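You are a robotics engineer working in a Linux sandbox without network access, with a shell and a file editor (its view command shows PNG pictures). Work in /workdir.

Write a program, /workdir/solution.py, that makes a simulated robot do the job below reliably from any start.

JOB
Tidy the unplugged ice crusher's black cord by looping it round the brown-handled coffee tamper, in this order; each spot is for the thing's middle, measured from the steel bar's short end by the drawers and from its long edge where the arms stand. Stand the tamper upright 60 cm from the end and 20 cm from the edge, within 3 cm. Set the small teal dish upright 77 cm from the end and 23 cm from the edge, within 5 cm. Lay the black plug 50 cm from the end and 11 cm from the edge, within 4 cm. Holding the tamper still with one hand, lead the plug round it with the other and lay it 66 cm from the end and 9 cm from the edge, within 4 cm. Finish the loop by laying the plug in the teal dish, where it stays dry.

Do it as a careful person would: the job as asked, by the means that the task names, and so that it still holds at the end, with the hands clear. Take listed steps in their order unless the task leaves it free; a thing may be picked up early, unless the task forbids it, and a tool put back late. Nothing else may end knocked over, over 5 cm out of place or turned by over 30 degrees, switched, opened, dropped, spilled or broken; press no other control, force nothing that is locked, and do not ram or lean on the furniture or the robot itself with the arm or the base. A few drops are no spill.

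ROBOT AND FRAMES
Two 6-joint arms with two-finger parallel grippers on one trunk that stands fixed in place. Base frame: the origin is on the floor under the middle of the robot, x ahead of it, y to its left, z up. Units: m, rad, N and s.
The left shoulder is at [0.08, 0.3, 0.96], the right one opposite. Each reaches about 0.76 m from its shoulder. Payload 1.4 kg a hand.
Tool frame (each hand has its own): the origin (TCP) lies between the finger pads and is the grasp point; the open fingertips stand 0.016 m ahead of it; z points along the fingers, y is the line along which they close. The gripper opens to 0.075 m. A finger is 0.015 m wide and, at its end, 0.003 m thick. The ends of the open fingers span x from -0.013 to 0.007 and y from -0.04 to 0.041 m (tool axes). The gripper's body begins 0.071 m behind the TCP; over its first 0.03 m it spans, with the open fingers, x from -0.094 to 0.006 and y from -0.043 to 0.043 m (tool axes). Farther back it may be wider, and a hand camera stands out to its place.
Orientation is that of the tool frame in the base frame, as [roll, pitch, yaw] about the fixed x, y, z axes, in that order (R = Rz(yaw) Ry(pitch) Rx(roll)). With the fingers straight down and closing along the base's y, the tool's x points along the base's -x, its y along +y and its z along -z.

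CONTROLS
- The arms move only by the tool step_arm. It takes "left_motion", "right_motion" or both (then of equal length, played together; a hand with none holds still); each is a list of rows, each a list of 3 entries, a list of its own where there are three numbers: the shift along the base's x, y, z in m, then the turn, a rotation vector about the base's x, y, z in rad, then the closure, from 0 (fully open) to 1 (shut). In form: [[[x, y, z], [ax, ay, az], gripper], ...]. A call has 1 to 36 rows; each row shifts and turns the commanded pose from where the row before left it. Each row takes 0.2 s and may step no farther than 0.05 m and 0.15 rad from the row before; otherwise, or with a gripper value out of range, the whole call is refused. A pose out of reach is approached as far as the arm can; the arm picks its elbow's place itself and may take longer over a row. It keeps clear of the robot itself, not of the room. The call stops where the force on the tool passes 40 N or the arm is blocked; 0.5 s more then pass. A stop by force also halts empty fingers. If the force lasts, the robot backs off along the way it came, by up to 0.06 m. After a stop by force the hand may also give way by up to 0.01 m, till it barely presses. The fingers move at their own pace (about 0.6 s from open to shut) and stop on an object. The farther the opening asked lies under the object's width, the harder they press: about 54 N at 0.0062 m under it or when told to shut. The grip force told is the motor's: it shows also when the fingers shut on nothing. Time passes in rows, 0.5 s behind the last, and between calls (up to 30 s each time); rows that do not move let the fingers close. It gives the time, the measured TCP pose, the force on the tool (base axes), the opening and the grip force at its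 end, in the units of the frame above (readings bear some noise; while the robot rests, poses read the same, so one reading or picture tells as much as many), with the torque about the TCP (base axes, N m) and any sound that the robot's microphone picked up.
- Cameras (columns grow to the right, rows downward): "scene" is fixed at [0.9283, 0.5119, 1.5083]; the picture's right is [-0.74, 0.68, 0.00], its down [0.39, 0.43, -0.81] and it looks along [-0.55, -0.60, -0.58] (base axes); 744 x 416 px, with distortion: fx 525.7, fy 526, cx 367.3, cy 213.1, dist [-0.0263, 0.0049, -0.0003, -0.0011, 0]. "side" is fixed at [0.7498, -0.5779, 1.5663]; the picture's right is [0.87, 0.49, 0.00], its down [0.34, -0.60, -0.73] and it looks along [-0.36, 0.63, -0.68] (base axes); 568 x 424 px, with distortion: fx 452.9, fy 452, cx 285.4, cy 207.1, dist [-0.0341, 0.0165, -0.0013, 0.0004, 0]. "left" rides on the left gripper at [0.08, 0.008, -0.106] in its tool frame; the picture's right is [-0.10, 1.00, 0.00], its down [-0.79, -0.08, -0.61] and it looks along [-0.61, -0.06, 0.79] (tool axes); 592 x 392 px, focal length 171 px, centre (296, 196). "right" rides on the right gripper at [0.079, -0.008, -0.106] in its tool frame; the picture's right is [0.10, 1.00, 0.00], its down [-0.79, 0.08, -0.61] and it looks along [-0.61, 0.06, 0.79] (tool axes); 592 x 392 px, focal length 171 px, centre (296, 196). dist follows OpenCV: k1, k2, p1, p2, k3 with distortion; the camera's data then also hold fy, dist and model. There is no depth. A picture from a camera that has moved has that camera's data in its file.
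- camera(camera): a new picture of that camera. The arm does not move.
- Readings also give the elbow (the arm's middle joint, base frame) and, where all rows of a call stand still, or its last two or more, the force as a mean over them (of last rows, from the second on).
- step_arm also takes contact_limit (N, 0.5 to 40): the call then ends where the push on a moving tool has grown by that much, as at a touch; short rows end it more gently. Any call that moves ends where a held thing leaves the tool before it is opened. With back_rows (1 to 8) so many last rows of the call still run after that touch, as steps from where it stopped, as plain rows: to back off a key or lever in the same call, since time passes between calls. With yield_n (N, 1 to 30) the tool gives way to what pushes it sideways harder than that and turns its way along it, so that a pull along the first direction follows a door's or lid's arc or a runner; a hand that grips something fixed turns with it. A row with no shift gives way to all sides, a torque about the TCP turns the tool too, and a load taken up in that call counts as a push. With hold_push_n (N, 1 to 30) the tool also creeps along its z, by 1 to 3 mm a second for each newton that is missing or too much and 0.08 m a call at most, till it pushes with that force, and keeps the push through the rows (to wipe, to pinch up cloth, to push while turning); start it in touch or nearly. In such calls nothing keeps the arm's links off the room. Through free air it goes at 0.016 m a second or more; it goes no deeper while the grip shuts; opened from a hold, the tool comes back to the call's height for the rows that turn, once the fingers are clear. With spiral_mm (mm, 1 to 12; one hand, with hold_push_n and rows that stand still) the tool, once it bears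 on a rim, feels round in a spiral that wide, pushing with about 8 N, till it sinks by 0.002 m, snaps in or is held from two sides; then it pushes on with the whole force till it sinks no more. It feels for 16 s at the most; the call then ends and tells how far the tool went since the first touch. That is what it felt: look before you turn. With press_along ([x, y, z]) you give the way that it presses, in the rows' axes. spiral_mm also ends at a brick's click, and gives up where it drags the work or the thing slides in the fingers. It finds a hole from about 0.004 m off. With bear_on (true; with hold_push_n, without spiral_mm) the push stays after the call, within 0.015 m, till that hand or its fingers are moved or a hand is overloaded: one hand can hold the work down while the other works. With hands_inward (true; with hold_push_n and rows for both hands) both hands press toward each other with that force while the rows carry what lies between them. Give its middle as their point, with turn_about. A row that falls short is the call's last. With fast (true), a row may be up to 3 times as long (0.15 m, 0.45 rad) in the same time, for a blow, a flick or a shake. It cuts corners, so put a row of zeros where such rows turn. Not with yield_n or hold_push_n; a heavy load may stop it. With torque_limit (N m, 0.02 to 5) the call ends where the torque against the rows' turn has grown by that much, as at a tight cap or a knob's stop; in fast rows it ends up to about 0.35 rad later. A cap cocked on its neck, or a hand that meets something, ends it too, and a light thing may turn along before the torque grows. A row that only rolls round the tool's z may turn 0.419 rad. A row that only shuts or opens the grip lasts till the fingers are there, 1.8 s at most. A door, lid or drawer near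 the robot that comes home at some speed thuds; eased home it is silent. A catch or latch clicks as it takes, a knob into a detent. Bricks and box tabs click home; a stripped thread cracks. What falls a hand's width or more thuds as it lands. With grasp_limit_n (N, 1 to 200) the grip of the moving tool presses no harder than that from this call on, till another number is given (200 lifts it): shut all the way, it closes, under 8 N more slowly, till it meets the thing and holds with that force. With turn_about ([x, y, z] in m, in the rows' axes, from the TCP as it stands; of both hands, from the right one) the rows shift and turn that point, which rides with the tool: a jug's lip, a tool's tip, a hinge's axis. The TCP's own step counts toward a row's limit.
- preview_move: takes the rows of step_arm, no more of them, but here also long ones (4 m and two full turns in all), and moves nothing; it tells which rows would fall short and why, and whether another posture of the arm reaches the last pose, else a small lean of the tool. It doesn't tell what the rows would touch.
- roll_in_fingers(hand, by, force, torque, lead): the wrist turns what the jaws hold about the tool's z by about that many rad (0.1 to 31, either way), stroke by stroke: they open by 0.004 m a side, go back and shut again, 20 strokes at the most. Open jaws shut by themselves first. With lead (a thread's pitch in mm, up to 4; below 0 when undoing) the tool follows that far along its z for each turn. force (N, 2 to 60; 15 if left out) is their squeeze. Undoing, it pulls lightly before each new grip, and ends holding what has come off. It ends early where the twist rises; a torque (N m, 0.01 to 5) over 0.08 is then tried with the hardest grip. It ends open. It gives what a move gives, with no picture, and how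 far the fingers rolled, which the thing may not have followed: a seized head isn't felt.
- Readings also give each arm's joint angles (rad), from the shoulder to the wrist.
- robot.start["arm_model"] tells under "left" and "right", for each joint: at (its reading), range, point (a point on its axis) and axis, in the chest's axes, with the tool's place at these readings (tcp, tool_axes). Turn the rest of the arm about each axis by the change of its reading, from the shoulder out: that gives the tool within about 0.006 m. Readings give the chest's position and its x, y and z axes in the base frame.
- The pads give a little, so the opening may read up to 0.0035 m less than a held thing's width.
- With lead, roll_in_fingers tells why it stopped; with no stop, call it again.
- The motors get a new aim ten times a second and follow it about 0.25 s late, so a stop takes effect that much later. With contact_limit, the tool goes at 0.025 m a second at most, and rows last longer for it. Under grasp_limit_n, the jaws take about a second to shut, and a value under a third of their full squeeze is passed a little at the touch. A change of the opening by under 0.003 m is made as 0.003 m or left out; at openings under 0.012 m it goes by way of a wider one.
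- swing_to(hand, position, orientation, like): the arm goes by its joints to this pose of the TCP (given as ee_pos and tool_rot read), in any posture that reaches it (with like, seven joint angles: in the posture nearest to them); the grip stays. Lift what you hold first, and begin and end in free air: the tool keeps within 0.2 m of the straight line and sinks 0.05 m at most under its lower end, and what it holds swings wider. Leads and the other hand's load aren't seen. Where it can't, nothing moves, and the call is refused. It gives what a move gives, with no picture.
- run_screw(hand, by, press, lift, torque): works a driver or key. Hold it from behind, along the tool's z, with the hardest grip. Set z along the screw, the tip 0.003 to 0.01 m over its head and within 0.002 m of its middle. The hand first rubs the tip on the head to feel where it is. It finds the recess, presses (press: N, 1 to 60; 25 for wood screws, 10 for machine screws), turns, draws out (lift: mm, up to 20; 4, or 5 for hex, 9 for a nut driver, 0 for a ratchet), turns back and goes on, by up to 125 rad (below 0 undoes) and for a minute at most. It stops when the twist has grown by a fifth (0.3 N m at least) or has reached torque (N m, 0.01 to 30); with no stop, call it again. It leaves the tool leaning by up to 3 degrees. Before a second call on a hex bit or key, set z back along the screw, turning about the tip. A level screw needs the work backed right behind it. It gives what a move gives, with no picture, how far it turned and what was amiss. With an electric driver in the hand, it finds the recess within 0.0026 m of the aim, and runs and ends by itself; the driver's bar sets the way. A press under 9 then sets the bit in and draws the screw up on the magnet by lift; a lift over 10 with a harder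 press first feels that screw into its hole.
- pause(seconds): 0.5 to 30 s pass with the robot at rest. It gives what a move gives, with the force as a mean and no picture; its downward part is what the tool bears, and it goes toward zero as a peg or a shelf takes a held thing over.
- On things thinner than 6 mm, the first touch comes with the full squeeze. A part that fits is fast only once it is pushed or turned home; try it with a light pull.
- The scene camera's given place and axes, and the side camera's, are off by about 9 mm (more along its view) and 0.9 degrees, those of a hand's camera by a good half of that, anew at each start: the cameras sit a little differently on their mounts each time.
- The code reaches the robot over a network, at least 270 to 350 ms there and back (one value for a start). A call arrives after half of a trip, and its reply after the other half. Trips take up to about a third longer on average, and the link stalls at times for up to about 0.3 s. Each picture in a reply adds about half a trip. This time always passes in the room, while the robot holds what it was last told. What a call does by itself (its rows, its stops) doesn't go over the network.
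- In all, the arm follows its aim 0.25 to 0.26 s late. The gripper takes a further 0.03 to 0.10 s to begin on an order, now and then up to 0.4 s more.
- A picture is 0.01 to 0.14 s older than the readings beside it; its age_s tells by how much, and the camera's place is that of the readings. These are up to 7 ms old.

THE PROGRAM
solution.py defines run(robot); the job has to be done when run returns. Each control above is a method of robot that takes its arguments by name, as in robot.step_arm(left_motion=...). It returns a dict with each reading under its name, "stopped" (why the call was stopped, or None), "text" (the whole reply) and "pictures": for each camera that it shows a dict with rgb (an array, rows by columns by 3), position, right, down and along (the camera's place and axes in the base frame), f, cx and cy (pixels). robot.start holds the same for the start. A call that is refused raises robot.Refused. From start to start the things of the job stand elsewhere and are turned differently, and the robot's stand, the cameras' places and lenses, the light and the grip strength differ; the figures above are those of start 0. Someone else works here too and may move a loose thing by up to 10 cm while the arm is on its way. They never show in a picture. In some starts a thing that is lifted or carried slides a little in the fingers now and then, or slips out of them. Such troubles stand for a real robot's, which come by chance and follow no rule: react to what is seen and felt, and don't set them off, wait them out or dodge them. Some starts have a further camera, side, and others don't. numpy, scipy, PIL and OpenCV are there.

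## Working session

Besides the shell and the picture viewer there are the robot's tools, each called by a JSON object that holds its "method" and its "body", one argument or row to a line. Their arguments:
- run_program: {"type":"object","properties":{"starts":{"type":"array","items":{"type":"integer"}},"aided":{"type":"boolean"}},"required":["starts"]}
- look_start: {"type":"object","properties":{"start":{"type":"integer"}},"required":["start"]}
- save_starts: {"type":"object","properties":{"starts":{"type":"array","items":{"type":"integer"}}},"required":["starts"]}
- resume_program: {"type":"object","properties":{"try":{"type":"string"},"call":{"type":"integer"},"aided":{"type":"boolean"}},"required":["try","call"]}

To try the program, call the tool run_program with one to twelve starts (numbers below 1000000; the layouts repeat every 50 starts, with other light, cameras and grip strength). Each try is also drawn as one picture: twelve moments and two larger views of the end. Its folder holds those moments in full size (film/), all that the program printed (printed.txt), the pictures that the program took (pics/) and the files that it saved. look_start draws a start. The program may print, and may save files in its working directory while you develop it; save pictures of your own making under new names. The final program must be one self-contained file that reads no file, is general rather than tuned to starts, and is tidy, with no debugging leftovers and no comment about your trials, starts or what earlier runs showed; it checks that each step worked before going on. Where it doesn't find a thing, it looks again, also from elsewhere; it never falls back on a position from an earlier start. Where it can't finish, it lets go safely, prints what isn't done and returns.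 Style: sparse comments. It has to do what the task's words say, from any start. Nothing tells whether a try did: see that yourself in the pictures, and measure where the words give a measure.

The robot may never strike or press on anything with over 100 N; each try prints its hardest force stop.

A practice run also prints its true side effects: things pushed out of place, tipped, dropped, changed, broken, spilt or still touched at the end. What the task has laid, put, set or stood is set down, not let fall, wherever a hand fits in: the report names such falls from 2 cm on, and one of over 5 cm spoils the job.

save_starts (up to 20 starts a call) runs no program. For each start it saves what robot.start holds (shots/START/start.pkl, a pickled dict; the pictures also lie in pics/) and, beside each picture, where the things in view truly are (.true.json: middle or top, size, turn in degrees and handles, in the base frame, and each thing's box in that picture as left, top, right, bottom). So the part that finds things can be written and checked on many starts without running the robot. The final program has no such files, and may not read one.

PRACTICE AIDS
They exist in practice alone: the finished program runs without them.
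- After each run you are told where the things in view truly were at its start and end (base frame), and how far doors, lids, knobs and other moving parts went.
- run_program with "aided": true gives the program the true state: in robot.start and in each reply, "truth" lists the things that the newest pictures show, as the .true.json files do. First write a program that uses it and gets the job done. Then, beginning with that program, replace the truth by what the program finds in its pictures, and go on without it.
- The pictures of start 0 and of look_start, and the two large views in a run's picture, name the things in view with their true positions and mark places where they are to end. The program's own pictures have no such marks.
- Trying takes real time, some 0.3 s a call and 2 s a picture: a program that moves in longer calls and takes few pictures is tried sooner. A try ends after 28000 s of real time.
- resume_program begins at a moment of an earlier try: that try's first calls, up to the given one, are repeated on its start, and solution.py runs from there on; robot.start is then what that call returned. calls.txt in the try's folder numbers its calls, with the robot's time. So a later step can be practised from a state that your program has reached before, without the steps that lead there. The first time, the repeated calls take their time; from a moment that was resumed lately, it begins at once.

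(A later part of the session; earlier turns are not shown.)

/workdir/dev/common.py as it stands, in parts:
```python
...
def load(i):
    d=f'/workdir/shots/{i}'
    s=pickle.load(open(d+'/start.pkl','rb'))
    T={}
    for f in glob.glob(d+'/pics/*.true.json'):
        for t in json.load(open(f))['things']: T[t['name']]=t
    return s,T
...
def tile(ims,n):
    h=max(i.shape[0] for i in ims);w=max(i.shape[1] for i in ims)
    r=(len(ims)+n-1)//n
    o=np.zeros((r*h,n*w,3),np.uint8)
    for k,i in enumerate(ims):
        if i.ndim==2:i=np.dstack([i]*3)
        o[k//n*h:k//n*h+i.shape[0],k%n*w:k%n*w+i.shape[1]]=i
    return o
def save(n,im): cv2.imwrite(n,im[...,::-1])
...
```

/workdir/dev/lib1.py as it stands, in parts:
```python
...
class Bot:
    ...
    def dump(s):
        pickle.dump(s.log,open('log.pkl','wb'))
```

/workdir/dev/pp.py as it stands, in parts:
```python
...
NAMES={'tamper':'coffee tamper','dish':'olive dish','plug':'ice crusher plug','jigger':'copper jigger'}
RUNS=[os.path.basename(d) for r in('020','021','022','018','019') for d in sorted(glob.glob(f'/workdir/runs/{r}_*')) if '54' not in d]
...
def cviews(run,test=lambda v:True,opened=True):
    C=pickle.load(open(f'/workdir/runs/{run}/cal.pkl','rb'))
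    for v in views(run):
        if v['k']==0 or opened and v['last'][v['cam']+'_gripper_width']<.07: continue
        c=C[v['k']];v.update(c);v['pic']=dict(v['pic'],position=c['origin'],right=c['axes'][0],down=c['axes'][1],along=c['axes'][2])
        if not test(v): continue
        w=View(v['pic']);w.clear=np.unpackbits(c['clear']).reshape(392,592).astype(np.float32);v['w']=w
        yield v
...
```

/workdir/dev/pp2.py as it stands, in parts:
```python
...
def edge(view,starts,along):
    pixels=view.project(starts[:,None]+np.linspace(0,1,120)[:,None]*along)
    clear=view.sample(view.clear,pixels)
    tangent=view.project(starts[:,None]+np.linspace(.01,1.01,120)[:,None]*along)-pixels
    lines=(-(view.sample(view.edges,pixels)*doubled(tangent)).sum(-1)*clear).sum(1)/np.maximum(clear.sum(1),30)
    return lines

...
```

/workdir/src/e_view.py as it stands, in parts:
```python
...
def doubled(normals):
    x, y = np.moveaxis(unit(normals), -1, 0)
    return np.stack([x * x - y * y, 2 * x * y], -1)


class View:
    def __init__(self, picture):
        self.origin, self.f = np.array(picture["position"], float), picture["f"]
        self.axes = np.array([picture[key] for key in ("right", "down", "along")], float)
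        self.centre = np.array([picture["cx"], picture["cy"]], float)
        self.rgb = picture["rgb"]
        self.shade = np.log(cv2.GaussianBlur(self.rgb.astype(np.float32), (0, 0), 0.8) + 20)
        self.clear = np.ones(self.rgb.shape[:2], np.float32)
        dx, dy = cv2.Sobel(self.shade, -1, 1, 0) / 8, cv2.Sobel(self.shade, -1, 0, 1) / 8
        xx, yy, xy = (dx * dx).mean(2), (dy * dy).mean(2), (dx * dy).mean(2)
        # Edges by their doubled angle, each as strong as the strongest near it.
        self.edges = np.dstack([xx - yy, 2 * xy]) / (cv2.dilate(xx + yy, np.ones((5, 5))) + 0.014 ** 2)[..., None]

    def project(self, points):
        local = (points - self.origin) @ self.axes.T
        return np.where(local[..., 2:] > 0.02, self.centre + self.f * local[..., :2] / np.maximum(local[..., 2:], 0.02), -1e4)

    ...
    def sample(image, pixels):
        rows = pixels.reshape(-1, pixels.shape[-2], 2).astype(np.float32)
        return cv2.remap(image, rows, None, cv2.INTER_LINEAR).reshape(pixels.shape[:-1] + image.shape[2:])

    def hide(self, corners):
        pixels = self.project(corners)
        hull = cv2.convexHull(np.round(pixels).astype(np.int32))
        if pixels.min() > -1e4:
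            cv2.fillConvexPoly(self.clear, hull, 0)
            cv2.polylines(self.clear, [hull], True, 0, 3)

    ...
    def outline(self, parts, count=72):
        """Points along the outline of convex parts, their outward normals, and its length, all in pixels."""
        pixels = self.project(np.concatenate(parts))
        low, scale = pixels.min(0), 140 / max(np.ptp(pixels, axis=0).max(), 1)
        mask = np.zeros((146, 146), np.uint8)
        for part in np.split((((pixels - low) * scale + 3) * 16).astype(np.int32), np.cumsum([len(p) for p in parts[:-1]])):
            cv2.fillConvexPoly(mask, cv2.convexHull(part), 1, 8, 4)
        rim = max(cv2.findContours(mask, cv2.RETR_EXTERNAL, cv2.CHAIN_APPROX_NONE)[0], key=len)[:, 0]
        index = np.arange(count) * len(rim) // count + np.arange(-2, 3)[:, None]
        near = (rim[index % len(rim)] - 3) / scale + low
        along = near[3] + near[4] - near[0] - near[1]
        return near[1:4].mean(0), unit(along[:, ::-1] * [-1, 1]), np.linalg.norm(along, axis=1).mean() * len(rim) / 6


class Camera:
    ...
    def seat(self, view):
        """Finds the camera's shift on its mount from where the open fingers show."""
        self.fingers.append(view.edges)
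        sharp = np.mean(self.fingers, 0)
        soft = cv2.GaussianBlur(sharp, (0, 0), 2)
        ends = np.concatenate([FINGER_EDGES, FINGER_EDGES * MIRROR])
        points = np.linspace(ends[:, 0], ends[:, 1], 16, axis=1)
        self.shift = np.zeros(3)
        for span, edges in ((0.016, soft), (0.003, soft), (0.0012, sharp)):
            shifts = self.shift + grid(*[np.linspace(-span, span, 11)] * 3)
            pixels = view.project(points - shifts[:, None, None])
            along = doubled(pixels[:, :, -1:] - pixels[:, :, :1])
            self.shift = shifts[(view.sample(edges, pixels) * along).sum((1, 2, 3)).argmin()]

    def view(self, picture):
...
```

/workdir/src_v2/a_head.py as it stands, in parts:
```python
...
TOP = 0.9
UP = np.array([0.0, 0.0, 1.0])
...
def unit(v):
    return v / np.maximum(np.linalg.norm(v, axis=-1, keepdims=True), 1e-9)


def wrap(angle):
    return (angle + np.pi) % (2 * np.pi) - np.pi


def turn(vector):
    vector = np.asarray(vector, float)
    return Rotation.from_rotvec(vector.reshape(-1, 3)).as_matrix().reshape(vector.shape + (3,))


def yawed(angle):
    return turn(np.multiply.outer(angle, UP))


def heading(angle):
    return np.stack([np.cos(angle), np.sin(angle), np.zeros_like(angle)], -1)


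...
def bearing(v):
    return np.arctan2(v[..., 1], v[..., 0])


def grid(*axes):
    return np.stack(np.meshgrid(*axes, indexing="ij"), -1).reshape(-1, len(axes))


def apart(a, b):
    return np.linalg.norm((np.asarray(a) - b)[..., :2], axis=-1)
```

View /workdir/view/m.png

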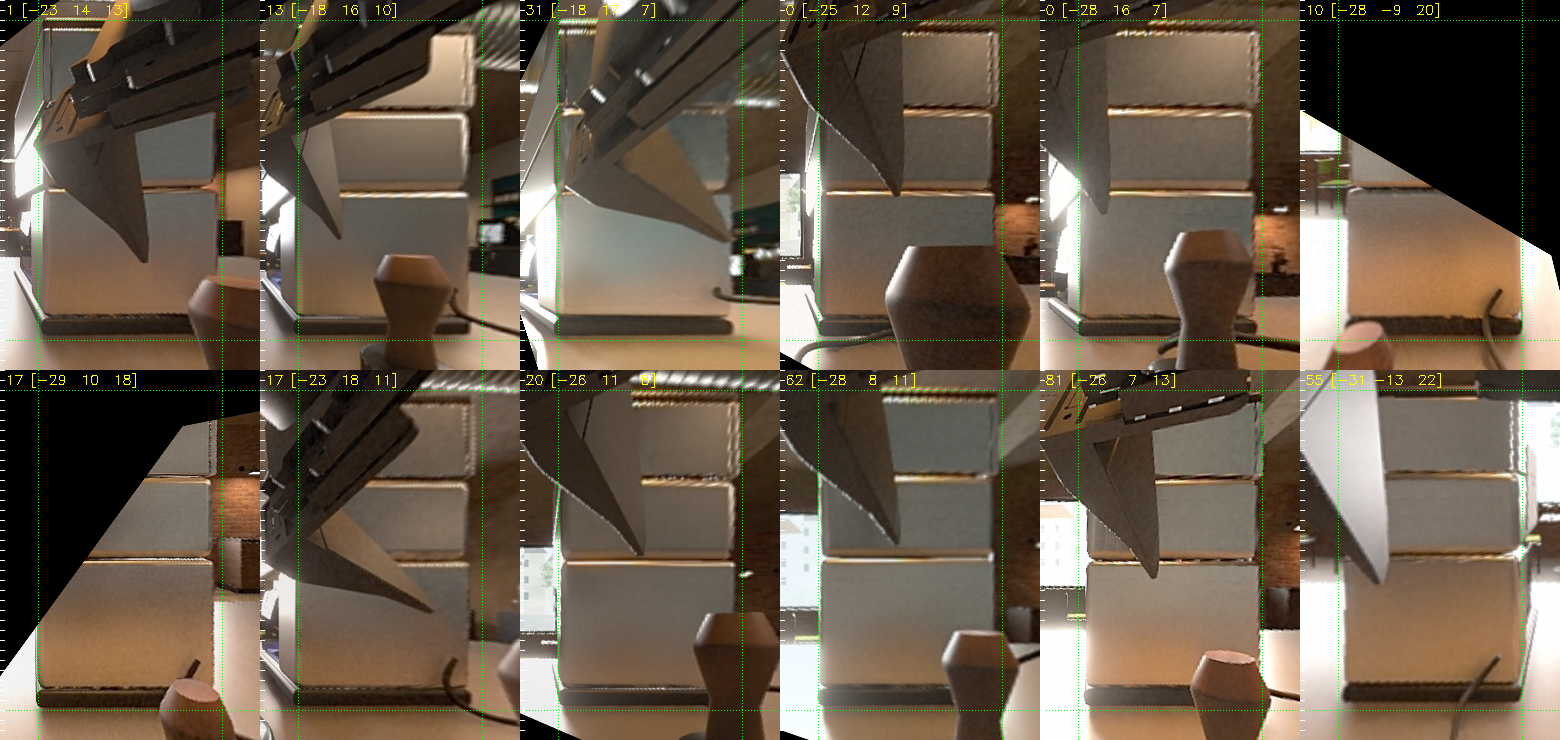

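```bash
cd /workdir; python3 - <<'E'
s=open('src/e_view.py').read()
s=s.replace('''    def hide(self''','''    def straightness(self, points, edges=None):
        """How well rows of points along straight lines lie on edges of the picture, and how clear each point is."""
        pixels = self.project(points)
        along = doubled(np.gradient(pixels, axis=-2))
        return -(self.sample(self.edges if edges is None else edges, pixels) * along).sum(-1), self.sample(self.clear, pixels)

    def hide(self''')
s=s.replace('''            pixels = view.project(points - shifts[:, None, None])
            along = doubled(pixels[:, :, -1:] - pixels[:, :, :1])
            self.shift = shifts[(view.sample(edges, pixels) * along).sum((1, 2, 3)).argmin()]''','''            self.shift = shifts[view.straightness(points - shifts[:, None, None], edges)[0].sum((1, 2)).argmax()]''')
s=s.replace('''        rows = pixels.reshape(-1, pixels.shape[-2], 2).astype(np.float32)
        return cv2.remap(image, rows, None, cv2.INTER_LINEAR).reshape(pixels.shape[:-1] + image.shape[2:])''','''        flat = pixels.reshape(-1, 2).astype(np.float32)
        rows = np.resize(flat, (len(flat) // 1024 + 1, 1024, 2))
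        values = cv2.remap(image, rows, None, cv2.INTER_LINEAR).reshape((-1,) + image.shape[2:])
        return values[:len(flat)].reshape(pixels.shape[:-1] + image.shape[2:])''')
open('src/e_view.py','w').write(s)
E
cd dev; cat > pp4.py <<'E'
from pp import *
W=[]
for run in RUNS[:15]:
    for v in cviews(run,lambda v:v['k']<=2 or v['k']%3==0):
        w=v['w'];t=v['T'].get('ice crusher')
        if t is None or 'ice crusher' not in v['now'] or abs(t['yaw']-90)>1: continue
        w.c=np.array(t['centre'])*[1,1,0]+[0,0,TOP];w.soft=cv2.GaussianBlur(w.edges,(0,0),1);W.append(w)
print(len(W))
def sc(a,b):
    r=[]
    for w in W:
        e,c=w.straightness(w.c+np.linspace(a,b,14,axis=1),w.soft);r.append(np.c_[(e*c).sum(1),c.sum(1)])
    r=np.sum(r,0);return r[:,0]/np.maximum(r[:,1],1)
from scipy import ndimage as ndi
def peaks(name,A,B,f):
    G=grid(A,B);s=sc(*f(G)).reshape(len(A),len(B));m=(s==ndi.maximum_filter(s,5))
    print(name,[(round(A[i]*1000),round(B[j]*1000),round(s[i,j],2)) for i,j in sorted(zip(*np.nonzero(m)),key=lambda t:-s[t])[:5]])
xs=np.arange(-.125,-.08,.002)
peaks('horiz x,z',xs,np.r_[np.arange(-.006,.03,.002),np.arange(.13,.17,.002),np.arange(.21,.25,.002)],lambda G:(np.c_[G[:,0],0*G[:,0]-.07,G[:,1]],np.c_[G[:,0],0*G[:,0]+.07,G[:,1]]))
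for lo,hi in((.03,.14),(.16,.3)):
  peaks('vert x,y',xs,np.r_[np.arange(-.11,-.07,.002),np.arange(.07,.11,.002)],lambda G:(np.c_[G,0*G[:,0]+lo],np.c_[G,0*G[:,0]+hi]))
peaks('side y,z',np.r_[np.arange(-.11,-.07,.002),np.arange(.07,.11,.002)],np.arange(-.006,.03,.002),lambda G:(np.c_[0*G[:,0]-.09,G],np.c_[0*G[:,0]+.09,G]))
E
OMP_NUM_THREADS=1 python3 pp4.py
```

```text
129
horiz x,z [(-109, 234, np.float64(0.36)), (-105, 152, np.float64(0.36)), (-113, 4, np.float64(0.32)), (-113, 160, np.float64(0.28)), (-107, 162, np.float64(0.28))]
vert x,y [(-105, 88, np.float64(0.26)), (-109, -88, np.float64(0.24)), (-85, 102, np.float64(0.06)), (-121, 108, np.float64(0.01)), (-107, 108, np.float64(0.01))]
vert x,y [(-105, 88, np.float64(0.24)), (-111, -86, np.float64(0.2)), (-95, -110, np.float64(0.08)), (-125, -104, np.float64(-0.03)), (-87, 108, np.float64(-0.03))]
side y,z [(90, 12, np.float64(0.22)), (90, 2, np.float64(0.17)), (-90, 2, np.float64(0.11)), (-90, 10, np.float64(0.1))]
```

```bash
cd /workdir; cat > src/f_eyes.py <<'E'


# ---------------------------------------------------------------- finding things

def lathe(*profile):
    ring = heading(np.radians(np.arange(0, 360, 15)))
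    rings = [(radius * ring + z * UP) / 1000 for z, radius in profile]
    return [np.vstack(pair) for pair in zip(rings, rings[1:])]


# The outlines of each round thing, as heights and radii in mm.
SHAPES = {"tamper": [lathe((13, 13), (40, 10), (69, 18.6), (88, 11)), lathe((0, 27.5), (13, 27.5))],
          "dish": [lathe((0, 29), (36, 45)), lathe((35.9, 45), (36, 45))],
          "jigger": [lathe((0, 21.5), (31, 12), (86, 24))]}
# The straight edges of the crusher, from the middle of its front's foot.
CRUSHER_EDGES = np.array([[(0, -85, z), (0, 85, z)] for z in (2, 16, 150, 230)]
                         + [[(0, y, z), (0, y, z + 120)] for y in (-89, 89) for z in (20, 160)]
                         + [[(5, y, z), (190, y, z)] for y in (-90, 90) for z in (2, 14)]) / 1000


def cube(span, count):
    return grid(*[np.linspace(-span, span, count)] * 3)


def bar_edge(view, starts, along):
    """The last of these parallel lines on the bar's top that is an edge."""
    fit, clear = view.straightness(starts[:, None] + np.linspace(0, 1, 120)[:, None] * along)
    fit = (fit * clear).sum(1) / np.maximum(clear.sum(1), 40)
    peaks = np.flatnonzero((fit == ndimage.maximum_filter1d(fit, 7)) & (fit > 0.36))
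    return starts[peaks[-1]] if len(peaks) else None


def find_crusher(views, places):
    points = np.linspace(CRUSHER_EDGES[:, 0], CRUSHER_EDGES[:, 1], 10, axis=1)

    def scores(places, yaw, field):
        fits = [view.straightness(places[:, None, None] + points @ yawed(yaw).T, getattr(view, field)) for view in views]
        return sum((fit * clear).sum((1, 2)) for fit, clear in fits) / (sum(clear.sum((1, 2)) for _, clear in fits) + 40)

    near = places[scores(places, 0.0, "soft").argmax()] + cube(0.014, 15)[::15] * [1, 1, 0]
    fits = np.array([scores(near, yaw, "edges") for yaw in np.radians(np.arange(-12, 13, 2))])
    return near[fits.max(0).argmax()], fits.max()


class Outline:
    """A shape's outlines in a view, pinned at its distance so that they can be tried at places near by."""

    def __init__(self, view, shape, at):
        pixels, normals, _ = zip(*(view.outline([part + at for part in parts], 72 // (1 + k)) for k, parts in enumerate(shape)))
        rays, middle = view.rays(np.vstack(pixels)), at + 0.035 * UP - view.origin
        self.view, self.normals = view, doubled(np.vstack(normals))
        self.points = view.origin + rays * (middle @ middle / (rays @ middle))[:, None] - at

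    def fit(self, places, edges):
        pixels = self.view.project(places[:, None] + self.points)
        clear = self.view.sample(self.view.clear, pixels)
        fit = (self.view.sample(edges, pixels) * self.normals).sum(-1)
        return (fit * clear).sum(1) / np.maximum(clear.sum(1), 0.85 * len(self.points))


def tint(view, name, places):
    """How much redder than green a thing at these places shows."""
    inner = heading(np.arange(8) * np.pi / 4) * 0.03 + 0.034 * UP if name == "dish" else np.outer(np.linspace(0.04, 0.075, 8), UP)
    shade = view.sample(view.shade, view.project(places[:, None] + inner))
    return np.median(shade[..., 0] - shade[..., 1], axis=1), np.median(shade[..., 1] - shade[..., 2], axis=1), np.median(shade[..., 1], axis=1)


def find_round(view, name, places, keep=4):
    places = places[view.sample(view.clear, view.project(places + 0.03 * UP)) > 0]
    places = places[(places - view.origin) @ view.axes[2] > 0.08]
    cells = np.unique(np.floor(places / 0.07) @ [1, 1000, 0], return_inverse=True)[1]
    scores = np.zeros(len(places))
    for cell in np.unique(cells):
        scores[cells == cell] = Outline(view, SHAPES[name], places[cells == cell].mean(0)).fit(places[cells == cell], view.soft)
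    found = []
    for _ in range(keep * (len(places) > 0)):
        at = places[scores.argmax()]
        scores[apart(places, at) < 0.02] = -1
        for span, edges in ((0.008, view.soft), (0.003, view.edges), (0.001, view.edges)):
            near = at + cube(span, 7)
            fit = Outline(view, SHAPES[name], at).fit(near, edges) - 0.008 * ((near[:, 2] - TOP) / 0.003) ** 2
            at = near[fit.argmax()]
        found.append((fit.max(), at))
    return found
E
python3 - <<'E'
s=open('/workdir/src/e_view.py').read()
s=s.replace('''+ 0.014 ** 2)[..., None]
''','''+ 0.014 ** 2)[..., None]
        self.soft = cv2.GaussianBlur(self.edges, (0, 0), 1.2)
''')
open('/workdir/src/e_view.py','w').write(s)
E
cd dev; cat > pp5.py <<'E'
from pp import *
out=[]
for run in RUNS[:15][int(sys.argv[1])::2]:
    first=[]
    for v in cviews(run):
        w=v['w'];c=v['T']['steel bar top']['top'];o=np.array([c[0]-.36,c[1]-1.143,TOP])
        if v['k']<=2:
            first.append(w)
            if len(first)==2:
                t=time.time();at,s=find_crusher(first,o+grid(np.arange(.1,.55,.005),np.arange(.2,1.1,.005),[0]));print(run,((at-[c[0]-.04,c[1]-.55,TOP])*1000).round(),round(s,2),round(time.time()-t,1))
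        places=o+grid(np.arange(.01,.45,.005),np.arange(.02,1.25,.005),[0]);places=places[apart(places,w.origin)<.6]
        for n in SHAPES:
            t=v['T'][NAMES[n]];at=np.r_[t['centre'][:2],TOP];t0=time.time()
            now=NAMES[n] in v['now'];depth=(at-w.origin)@w.axes[2]
            vis=w.sample(w.clear,w.outline([p+at for p in SHAPES[n][0]])[0]).mean() if depth>.06 else 0
            F=find_round(w,n,places)
            out.append(dict(run=run,k=v['k'],n=n,now=now,vis=vis,dist=np.linalg.norm(at-w.origin),at=at,origin=w.origin,F=[(s,p,np.ravel(tint(w,n,p[None]))) for s,p in F],t=time.time()-t0,bg=np.median(w.sample(w.shade,w.project(places))[w.sample(w.clear,w.project(places))>.9],axis=0)))
pickle.dump(out,open(f'/workdir/dev/rt_{sys.argv[1]}.pkl','wb'))
E
export OMP_NUM_THREADS=1; time (python3 pp5.py 0 & python3 pp5.py 1; wait)
cat > pp6.py <<'E'
from pp import *
D=[d for i in '01' for d in pickle.load(open(f'/workdir/dev/rt_{i}.pkl','rb'))]
print('time',np.mean([d['t'] for d in D]))
for n in SHAPES:
    T=[];Fa=[];miss=[]
    for d in D:
        if d['n']!=n: continue
        good=[f for f in d['F'] if apart(f[1],d['at'])<.03];bad=[f for f in d['F'] if apart(f[1],d['at'])>.05]
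        bg=[d['bg'][0]-d['bg'][1],d['bg'][1]-d['bg'][2],d['bg'][1]]
        if d['now'] and d['vis']>.85 and d['dist']<.5:
            if good:
                f=max(good,key=lambda f:f[0]);ray=unit((d['at']-d['origin'])*[1,1,0]);e=f[1]-d['at'];T.append([f[0],e@ray*1000,np.cross(ray,e)[2]*1000,e[2]*1000,*f[2],*(f[2]-bg)])
            else: miss.append((d['run'][4:],d['k']))
        if bad and d['now']: f=max(bad,key=lambda f:f[0]);Fa.append([f[0],*f[2]])
    np.set_printoptions(suppress=True,linewidth=150);print(n,len(T),'miss',miss);print(np.percentile(T,[0,2,10,50,90,98,100],axis=0).round(2));print('false',np.percentile(np.array(Fa)[:,0],[50,90,98,100]).round(2))
E
python3 pp6.py
```

```text
020_start13 [-3. -3.  0.] 0.27 0.8
020_start31 [-5. -3.  0.] 0.25 0.7
021_start10 [-3.  1.  0.] 0.26 0.7
021_start20 [-4.  3.  0.] 0.27 0.7
021_start62 [-1. -3.  0.] 0.25 0.7
021_start81 [-3. -3.  0.] 0.25 0.7
022_start77 [-4.  1.  0.] 0.26 0.7
020_start1 [-5.  4.  0.] 0.23 0.8
020_start3 [-1.  1.  0.] 0.24 0.8
021_start0 [1. 1. 0.] 0.21 0.6
021_start17 [-5.  0.  0.] 0.28 0.7
021_start55 [ 0. -1.  0.] 0.26 0.6
021_start74 [-3.  1.  0.] 0.26 0.6
022_start55 [ 0. -1.  0.] 0.27 0.8
022_start96 [ 0. -3.  0.] 0.22 0.6
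time 0.12776722013950348
tamper 218 miss [('start1', 47), ('start3', 14), ('start3', 68), ('start3', 70), ('start3', 71), ('start3', 73), ('start3', 74), ('start3', 76), ('start3', 77), ('start3', 79), ('start3', 80), ('start3', 82), ('start55', 21), ('start55', 33), ('start55', 8), ('start96', 47), ('start31', 50), ('start20', 56)]
[[  0.23 -17.43  -8.32  -6.33   0.06   0.05   3.22  -0.28  -0.28  -1.48]
 [  0.25  -5.54  -5.41  -3.33   0.08   0.06   3.32  -0.21  -0.23  -1.4 ]
 [  0.34  -0.82  -2.41  -2.     0.13   0.09   3.49  -0.14  -0.18  -1.25]
 [  0.43   3.7    0.84   0.67   0.31   0.23   3.74   0.04  -0.02  -1.  ]
 [  0.5   13.56   3.58   3.     0.43   0.37   4.22   0.17   0.11  -0.53]
 [  0.56  24.99   5.8    5.22   0.48   0.43   4.53   0.21   0.17  -0.21]
 [  0.59  28.15   8.16   8.     0.58   0.52   4.87   0.27   0.2    0.12]]
false [0.2  0.27 0.31 0.37]
dish 116 miss [('start3', 7), ('start0', 12), ('start55', 12), ('start55', 18), ('start55', 24), ('start55', 30), ('start55', 42), ('start55', 15), ('start55', 33), ('start55', 49), ('start55', 52), ('start55', 55), ('start55', 58), ('start96', 64), ('start13', 51), ('start31', 11), ('start31', 13), ('start31', 16), ('start31', 53), ('start31', 56), ('start31', 59), ('start10', 41), ('start20', 53), ('start20', 56), ('start20', 62), ('start62', 12), ('start62', 24), ('start62', 44), ('start81', 57), ('start77', 31), ('start77', 38), ('start77', 40)]
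[[  0.31  -3.84 -14.76  -7.33  -0.49  -0.06   3.46  -0.73  -0.34  -1.52]
 [  0.34  -2.35  -6.84  -6.    -0.36   0.01   3.56  -0.65  -0.25  -1.26]
 [  0.39   0.8   -3.77  -5.17  -0.29   0.04   3.79  -0.58  -0.22  -1.01]
 [  0.51   4.82  -0.35  -2.17  -0.14   0.1    4.15  -0.39  -0.12  -0.6 ]
 [  0.58  10.48   3.23   1.     0.02   0.23   4.52  -0.2   -0.03  -0.15]
 [  0.63  20.33   4.86   2.9    0.04   0.27   4.66  -0.15   0.02  -0.09]
 [  0.72  25.65   8.15   3.67   0.09   0.31   4.75  -0.06   0.04   0.15]]
false [0.31 0.41 0.46 0.55]
jigger 112 miss [('start3', 67), ('start3', 68), ('start17', 40), ('start74', 45), ('start96', 41)]
[[  0.31 -10.68  -7.54  -8.67   0.41   0.26   3.5    0.15  -0.06  -1.13]
 [  0.35  -3.31  -3.81  -7.93   0.49   0.3    3.68   0.3    0.08  -1.11]
 [  0.4    1.16  -2.28  -6.33   0.57   0.34   3.89   0.35   0.13  -0.99]
 [  0.54   7.42   0.41  -1.33   0.72   0.59   4.04   0.45   0.32  -0.78]
 [  0.66  14.79   5.08   1.33   0.78   0.7    4.25   0.5    0.43  -0.47]
 [  0.69  21.48   6.89   2.26   0.82   0.73   4.37   0.52   0.48  -0.4 ]
 [  0.7   27.16   8.51   3.33   0.83   0.74   4.54   0.56   0.49  -0.33]]
false [0.29 0.38 0.43 0.47]
real	1m45.924s
user	3m10.618s
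sys	0m1.891s
```

```bash
cd /workdir/dev; cat > pp7.py <<'E'
from pp import *
D=[d for i in '01' for d in pickle.load(open(f'/workdir/dev/rt_{i}.pkl','rb'))]
M=[d for d in D if d['now'] and d['vis']>.85 and d['dist']<.5 and not any(apart(f[1],d['at'])<.03 for f in d['F'])]
ims=[]
for run in sorted({d['run'] for d in M}):
    for v in cviews(run,lambda v:any(d['run']==run and d['k']==v['k'] for d in M)):
        for d in M:
            if d['run']==run and d['k']==v['k']:
                w=v['w'];u=w.project(d['at']+[0,0,.03]);h=int(.09*171/((d['at']-w.origin)@w.axes[2]))
                im=cv2.resize((255*(cv2.getRectSubPix(w.rgb,(2*h,2*h),tuple(u))/255.)**.6).astype(np.uint8),(130,130))[::-1,::-1].copy()
                cv2.putText(im,f"{run[9:]} {v['k']} {d['n']}",(3,12),0,.4,(255,255,0),1);ims.append(im)
save('/workdir/view/m.png',tile(ims,11))
E
OMP_NUM_THREADS=1 python3 pp7.py
```

```text
(no output)
```

View /workdir/view/m.png

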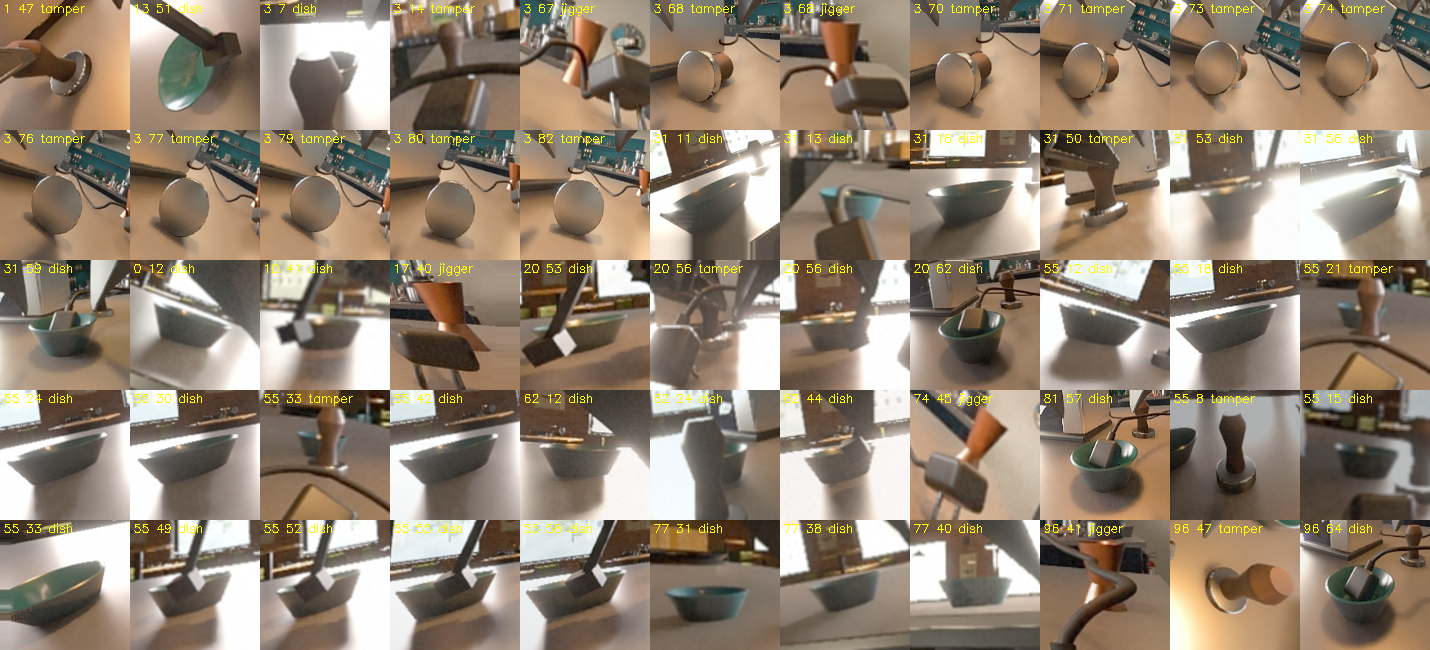

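```bash
cd /workdir; python3 - <<'E'
s=open('src/e_view.py').read()
a=s.index('        # Edges by their');b=s.index('    def project')
s=s[:a]+'''        # Edges by their doubled angle and by their way uphill, each as strong as the strongest near it.
        scale = (cv2.dilate(xx + yy, np.ones((5, 5))) + 0.014 ** 2)[..., None]
        self.edges = np.dstack([np.dstack([xx - yy, 2 * xy]) / scale, np.dstack([dx.mean(2), dy.mean(2)]) / np.sqrt(scale)])

    def blurred(self, pixels):
        return cv2.GaussianBlur(self.edges * self.clear[..., None], (0, 0), pixels)

    def scale(self, at):
        """Pixels to the metre at a place."""
        return self.f / max((at - self.origin) @ self.axes[2], 0.05)

'''+s[b:]
s=s.replace('''    def straightness(self, points, edges=None):''','''    def straightness(self, points, edges):''').replace("-(self.sample(self.edges if edges is None else edges, pixels) * along)","-(self.sample(edges, pixels)[..., :2] * along)")
s=s.replace("unit(along[:, ::-1] * [-1, 1]), np.linalg","unit(along[:, ::-1] * [-1, 1]), np.linalg")
open('src/e_view.py','w').write(s)
s=open('src/f_eyes.py').read()
s=s.replace("np.linspace(0, 1, 120)[:, None] * along)","np.linspace(0, 1, 120)[:, None] * along, view.edges)")
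a=s.index('def find_crusher')
s=s[:a]+'''def find_crusher(views, places):
    points = np.linspace(CRUSHER_EDGES[:, 0], CRUSHER_EDGES[:, 1], 10, axis=1)

    def scores(places, yaw, fields):
        fits = [view.straightness(places[:, None, None] + points @ yawed(yaw).T, edges) for view, edges in zip(views, fields)]
        return sum((fit * clear).sum((1, 2)) for fit, clear in fits) / (sum(clear.sum((1, 2)) for _, clear in fits) + 40)

    near = around(places[scores(places, 0.0, [view.blurred(1.2) for view in views]).argmax()], 0.015, 0.002)
    fits = np.array([scores(near, yaw, [view.edges for view in views]) for yaw in np.radians(np.arange(-12, 13, 2))])
    return near[fits.max(0).argmax()], fits.max()


class Outline:
    """A shape's outlines in a view, pinned at its distance so that they can be tried at places near by."""

    def __init__(self, view, shape, at, axes=np.eye(3), count=72):
        shape = [[part @ axes.T + at for part in parts] for parts in shape]
        pixels, normals, lengths = zip(*(view.outline(parts, count // (1 + k)) for k, parts in enumerate(shape)))
        normals, middle = np.vstack(normals), np.concatenate(shape[0]).mean(0) - view.origin
        rays = view.rays(np.vstack(pixels) - 0.35 * normals)
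        self.view, self.features = view, np.hstack([0.6 * doubled(normals), 0.4 * normals])
        self.points = view.origin + rays * (middle @ middle / (rays @ middle))[:, None] - at
        self.length = lengths[0] / view.scale(at)

    def fit(self, places, edges):
        pixels = self.view.project(places[:, None] + self.points)
        clear = self.view.sample(self.view.clear, pixels)
        fit = np.einsum("pnk,nk->pn", self.view.sample(edges, pixels), self.features)
        return (fit * clear).sum(1) / np.maximum(clear.sum(1), 0.85 * len(self.points))


def sighted(view, at, across, deep, count):
    """Places round a point, spread across the line of sight and along it."""
    ray = unit(at - view.origin)
    side = unit(np.cross(ray, view.axes[1]))
    steps = grid(*[np.linspace(-across, across, count)] * 2, [-deep, 0, deep])
    return at + steps @ np.array([side, np.cross(ray, side), ray])


def redness(view, points):
    shade = view.sample(view.shade, view.project(points))
    return np.median(shade[:, 0] - shade[:, 1])


def find_round(view, name, places, step):
    """The best fit of a round thing's shape and colour at these places."""
    soft, scores = view.blurred(np.clip(0.002 * view.scale(places.mean(0)), 1, 2.5)), np.zeros(len(places))
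    cells = np.floor(places / (14 * step)) @ [1, 1000, 0]
    for cell in np.unique(cells):
        inside = cells == cell
        scores[inside] = Outline(view, SHAPES[name], places[inside].mean(0), count=48).fit(places[inside], soft)
    found = []
    for _ in range(5):
        at = places[scores.argmax()]
        scores[apart(places, at) < 0.02] = -1
        for across, edges in ((0.005, soft), (0.002, soft), (0.002, view.edges), (0.001, view.edges)):
            near = sighted(view, at, across, 1.5 * across, 7)
            fit = Outline(view, SHAPES[name], at).fit(near, edges) - 0.012 * ((near[:, 2] - TOP) / 0.003) ** 2
            at = near[fit.argmax()]
        ring = heading(np.radians(np.arange(0, 360, 20)))
        inner = 0.03 * ring + 0.034 * UP if name == "dish" else np.outer(np.linspace(0.04, 0.075, 9), UP)
        tint = redness(view, at + inner) - redness(view, at + 0.075 * ring)
        found.append((fit.max() - max(TINTS[name][0] - tint, tint - TINTS[name][1], 0), at, tint))
    return max(found, key=lambda option: option[0])


def rest_height(axes):
    return -(np.concatenate(PLUG[0][:4]) @ axes[2]).min()


def find_plug(view, places, twist=None, floor=TOP):
    """The best fit of the plug near these places: its score, its middle and its axes."""
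    ring = heading(np.radians(np.arange(0, 360, 20)))[:, :2]
    centres = places + (floor + 0.025 - TOP) * UP
    side = unit(np.cross(centres - view.origin, view.axes[1]))
    ring = ring @ np.stack([side, unit(np.cross(centres - view.origin, side))], 1)
    inner, outer = (view.sample(view.shade, view.project(centres[:, None] + r * ring)).mean(-1) for r in (0.009, 0.031))
    blobs = np.tanh((outer - np.percentile(inner, 70, axis=1)[:, None]) / 0.4).mean(1)
    sight = unit(centres - view.origin) * np.linalg.norm(centres.mean(0) - view.origin)
    soft = view.blurred(np.clip(0.0018 * view.scale(centres.mean(0)), 0.8, 2.5))

    def tried(middle, axes, across, edges, count):
        outline = Outline(view, PLUG, middle, axes, count)
        near = sighted(view, middle, across, 1.5 * across, 7 if across > 0.005 else 5)
        gap = (near[:, 2] - rest_height(axes) - floor) / 0.004
        fit = outline.fit(near, edges) * (outline.length / 0.2) ** 0.35 - 0.02 * np.log1p(gap ** 2) - 0.01 * np.minimum(gap, 0) ** 2
        if twist is not None:
            fit -= 0.015 * min(wrap(bearing(-axes[:, 1]) - twist) ** 2 / 0.3, 4)
        return fit.max(), near[fit.argmax()], axes

    found = []
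    for rank in range(4):
        k = blobs.argmax()
        if rank and blobs[k] < 0.6 * best:
            break
        best = blobs[k] if not rank else best
        blobs[np.linalg.norm(sight - sight[k], axis=1) < 0.025] = -1
        ray = centres[k] - view.origin
        for axes in PLUG_TURNS:
            stretch = np.clip((floor + rest_height(axes) - view.origin[2]) / min(ray[2], -0.01), 0.85, 1.15)
            found.append(tried(view.origin + stretch * ray, axes, 0.008, soft, 40))
    found = sorted(found, key=lambda option: -option[0])[:16]
    for step, across, edges, keep in ((0.2, 0.003, soft, 7), (0.13, 0.002, view.edges, 3), (0.06, 0.001, view.edges, 1)):
        for k, (_, middle, axes) in enumerate(found):
            found[k] = tried(middle, axes, across, edges, 64)
            for _ in range(5):
                score, middle, axes = found[k]
                found[k] = max((tried(middle, turn(step * way) @ axes, across, edges, 64) for way in NEIGHBOURS), key=lambda option: option[0])
                if found[k][0] < score + 0.002:
                    break
        found = sorted(found, key=lambda option: -option[0])[:keep]
    return found[0]
'''
s=s.replace('''# The straight edges of the crusher''','''# How much redder than the top round it each one shows.
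TINTS = {"tamper": (-0.3, 0.3), "dish": (-1.0, -0.15), "jigger": (0.25, 1.0)}
NEIGHBOURS = np.vstack([np.zeros(3), np.eye(3), -np.eye(3)])
# The plug's body, pins, sleeve and the start of its cord, which leaves along -y.
PLUG = [[(grid([-15, 15], [-17, 17], [-9, 9])[:, None] + 3 * unit(grid(*[[-1, 0, 1]] * 3))).reshape(-1, 3) / 1000]
        + [lathe((-31, 1.8), (-12, 2))[0][::3] + [x, 0, 0] for x in (-0.0095, 0.0095)]
        + [lathe((19, radius), (length, radius))[0][::2] @ turn([-np.pi / 2, 0, 0]) for radius, length in ((5.7, 32), (3.5, 42))]]
PLUG_TURNS = Rotation.from_euler("ZXY", grid(np.arange(0, 360, 30), [-30, 0, 30], np.arange(0, 360, 30)), degrees=True).as_matrix()
# The straight edges of the crusher''')
s=s.replace('''def cube(span, count):
    return grid(*[np.linspace(-span, span, count)] * 3)
''','''def around(at, radius, step):
    places = at + grid(*[np.arange(-radius, radius + step / 2, step)] * 2, [0])
    return places[apart(places, at) < radius + step]
''')
open('src/f_eyes.py','w').write(s)
E
cd dev; cat > pp8.py <<'E'
from pp import *
out=[];rng=np.random.default_rng(0)
for run in RUNS[:15][int(sys.argv[1])::2]:
    for v in cviews(run,lambda v:'ice crusher plug' in v['now'] and v['k']%int(sys.argv[2])==0):
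        w=v['w'];t=v['T']['ice crusher plug'];at=np.r_[t['centre'][:2],TOP];c=np.array(t['centre']);depth=(c-w.origin)@w.axes[2]
        if depth<.08 or np.linalg.norm(c-w.origin)>.45 or w.sample(w.clear,w.project(c+.025*unit(grid(*[[-1,0,1]]*3)))).mean()<.85 or c[2]<.91: continue
        t0=time.time();places=around(at+np.r_[rng.normal(size=2)*.015,0],.06,.003);places=places[w.sample(w.clear,w.project(places+.025*UP))>0]
        dish=apart(at,np.array(v['T']['olive dish']['centre']))<.04
        s,m,A=find_plug(w,places,np.radians(t['yaw']-90+rng.normal()*20),TOP+.007*dish)
        out.append(dict(run=run,k=v['k'],s=s,m=m,A=A,t=t,origin=w.origin,time=time.time()-t0,dish=dish))
pickle.dump(out,open(f'/workdir/dev/pt_{sys.argv[1]}.pkl','wb'))
E
cat > pp9.py <<'E'
from pp import *
D=[d for i in '01' for d in pickle.load(open(f'/workdir/dev/pt_{i}.pkl','rb'))]
for d in D:
    t=d['t'];e=d['m']-.0095*d['A'][:,2]-t['centre'];ray=unit(np.array(t['centre'])-d['origin']);d['dist']=np.linalg.norm(np.array(t['centre'])-d['origin'])
    d['e']=np.array([d['s'],e@ray*1000,np.linalg.norm(e-ray*(e@ray))*1000,np.degrees(wrap(bearing(d['A'][:,0])-np.radians(t['yaw']))) if t['tilt']<50 else np.degrees(wrap(bearing(d['A'][:,1])-np.radians(t['yaw']+90))),np.degrees(np.arccos(d['A'][2,2]))-t['tilt']])
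    d['bad']=max(abs(d['e'][1:])/[15+20*(d['dist']>.25),9,30,25])
np.set_printoptions(suppress=True,linewidth=150)
print(len(D),'time',np.mean([d['time'] for d in D]))
for near in(1,0):
    X=[d for d in D if (d['dist']<.25)==near];print('near' if near else 'far',len(X),'bad',sum(d['bad']>1 for d in X));print(np.percentile([d['e'] for d in X],[2,16,50,84,98],axis=0).round(2))
M=sorted([d for d in D if d['bad']>1],key=lambda d:d['dist'])[:44];ims=[]
for run in sorted({d['run'] for d in M}):
    for v in cviews(run,lambda v:any(d['run']==run and d['k']==v['k'] for d in M)):
        for d in M:
            if d['run']==run and d['k']==v['k']:
                w=v['w'];c=np.array(d['t']['centre']);u=w.project(c);h=int(.06*w.scale(c));N=160
                im=cv2.resize((255*(cv2.getRectSubPix(w.rgb,(2*h,2*h),tuple(u))/255.)**.6).astype(np.uint8),(N,N),interpolation=cv2.INTER_CUBIC)
                for p in (w.outline([p@d['A'].T+d['m'] for p in PLUG[0]])[0]-u)*N/2/h+N/2-.5: cv2.circle(im,tuple(np.round(p).astype(int)),1,(0,255,0),-1)
                im=im[::-1,::-1].copy();cv2.putText(im,f"{run[9:]} {v['k']} {d['s']:.2f} t{d['t']['tilt']}",(3,12),0,.4,(255,255,0),1);cv2.putText(im,str(d['e'][1:].round().astype(int)),(3,N-5),0,.4,(255,255,0),1);d['im']=im
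save('/workdir/view/m.png',tile([d['im'] for d in M],9))
E
export OMP_NUM_THREADS=1; time (python3 pp8.py 0 2 & python3 pp8.py 1 2; wait); python3 pp9.py
```

```text
163 time 0.8576377491278151
near 95 bad 68
[[   0.25  -53.9     1.04 -178.06  -25.45]
 [   0.33  -24.55    2.16  -91.09   -1.  ]
 [   0.45   -2.78    6.39    2.95   45.  ]
 [   0.59   12.14   16.49  169.36  120.68]
 [   0.68   22.88   47.57  179.05  167.58]]
far 68 bad 47
[[   0.31  -33.32    1.3  -172.99  -19.87]
 [   0.38  -19.78    3.99 -103.32   -0.96]
 [   0.44   -0.72    8.17    2.52   58.44]
 [   0.55   19.67   13.5   164.18  128.33]
 [   0.61  107.46   29.61  178.71  162.64]]
real	1m22.290s
user	2m26.201s
sys	0m0.604s
```

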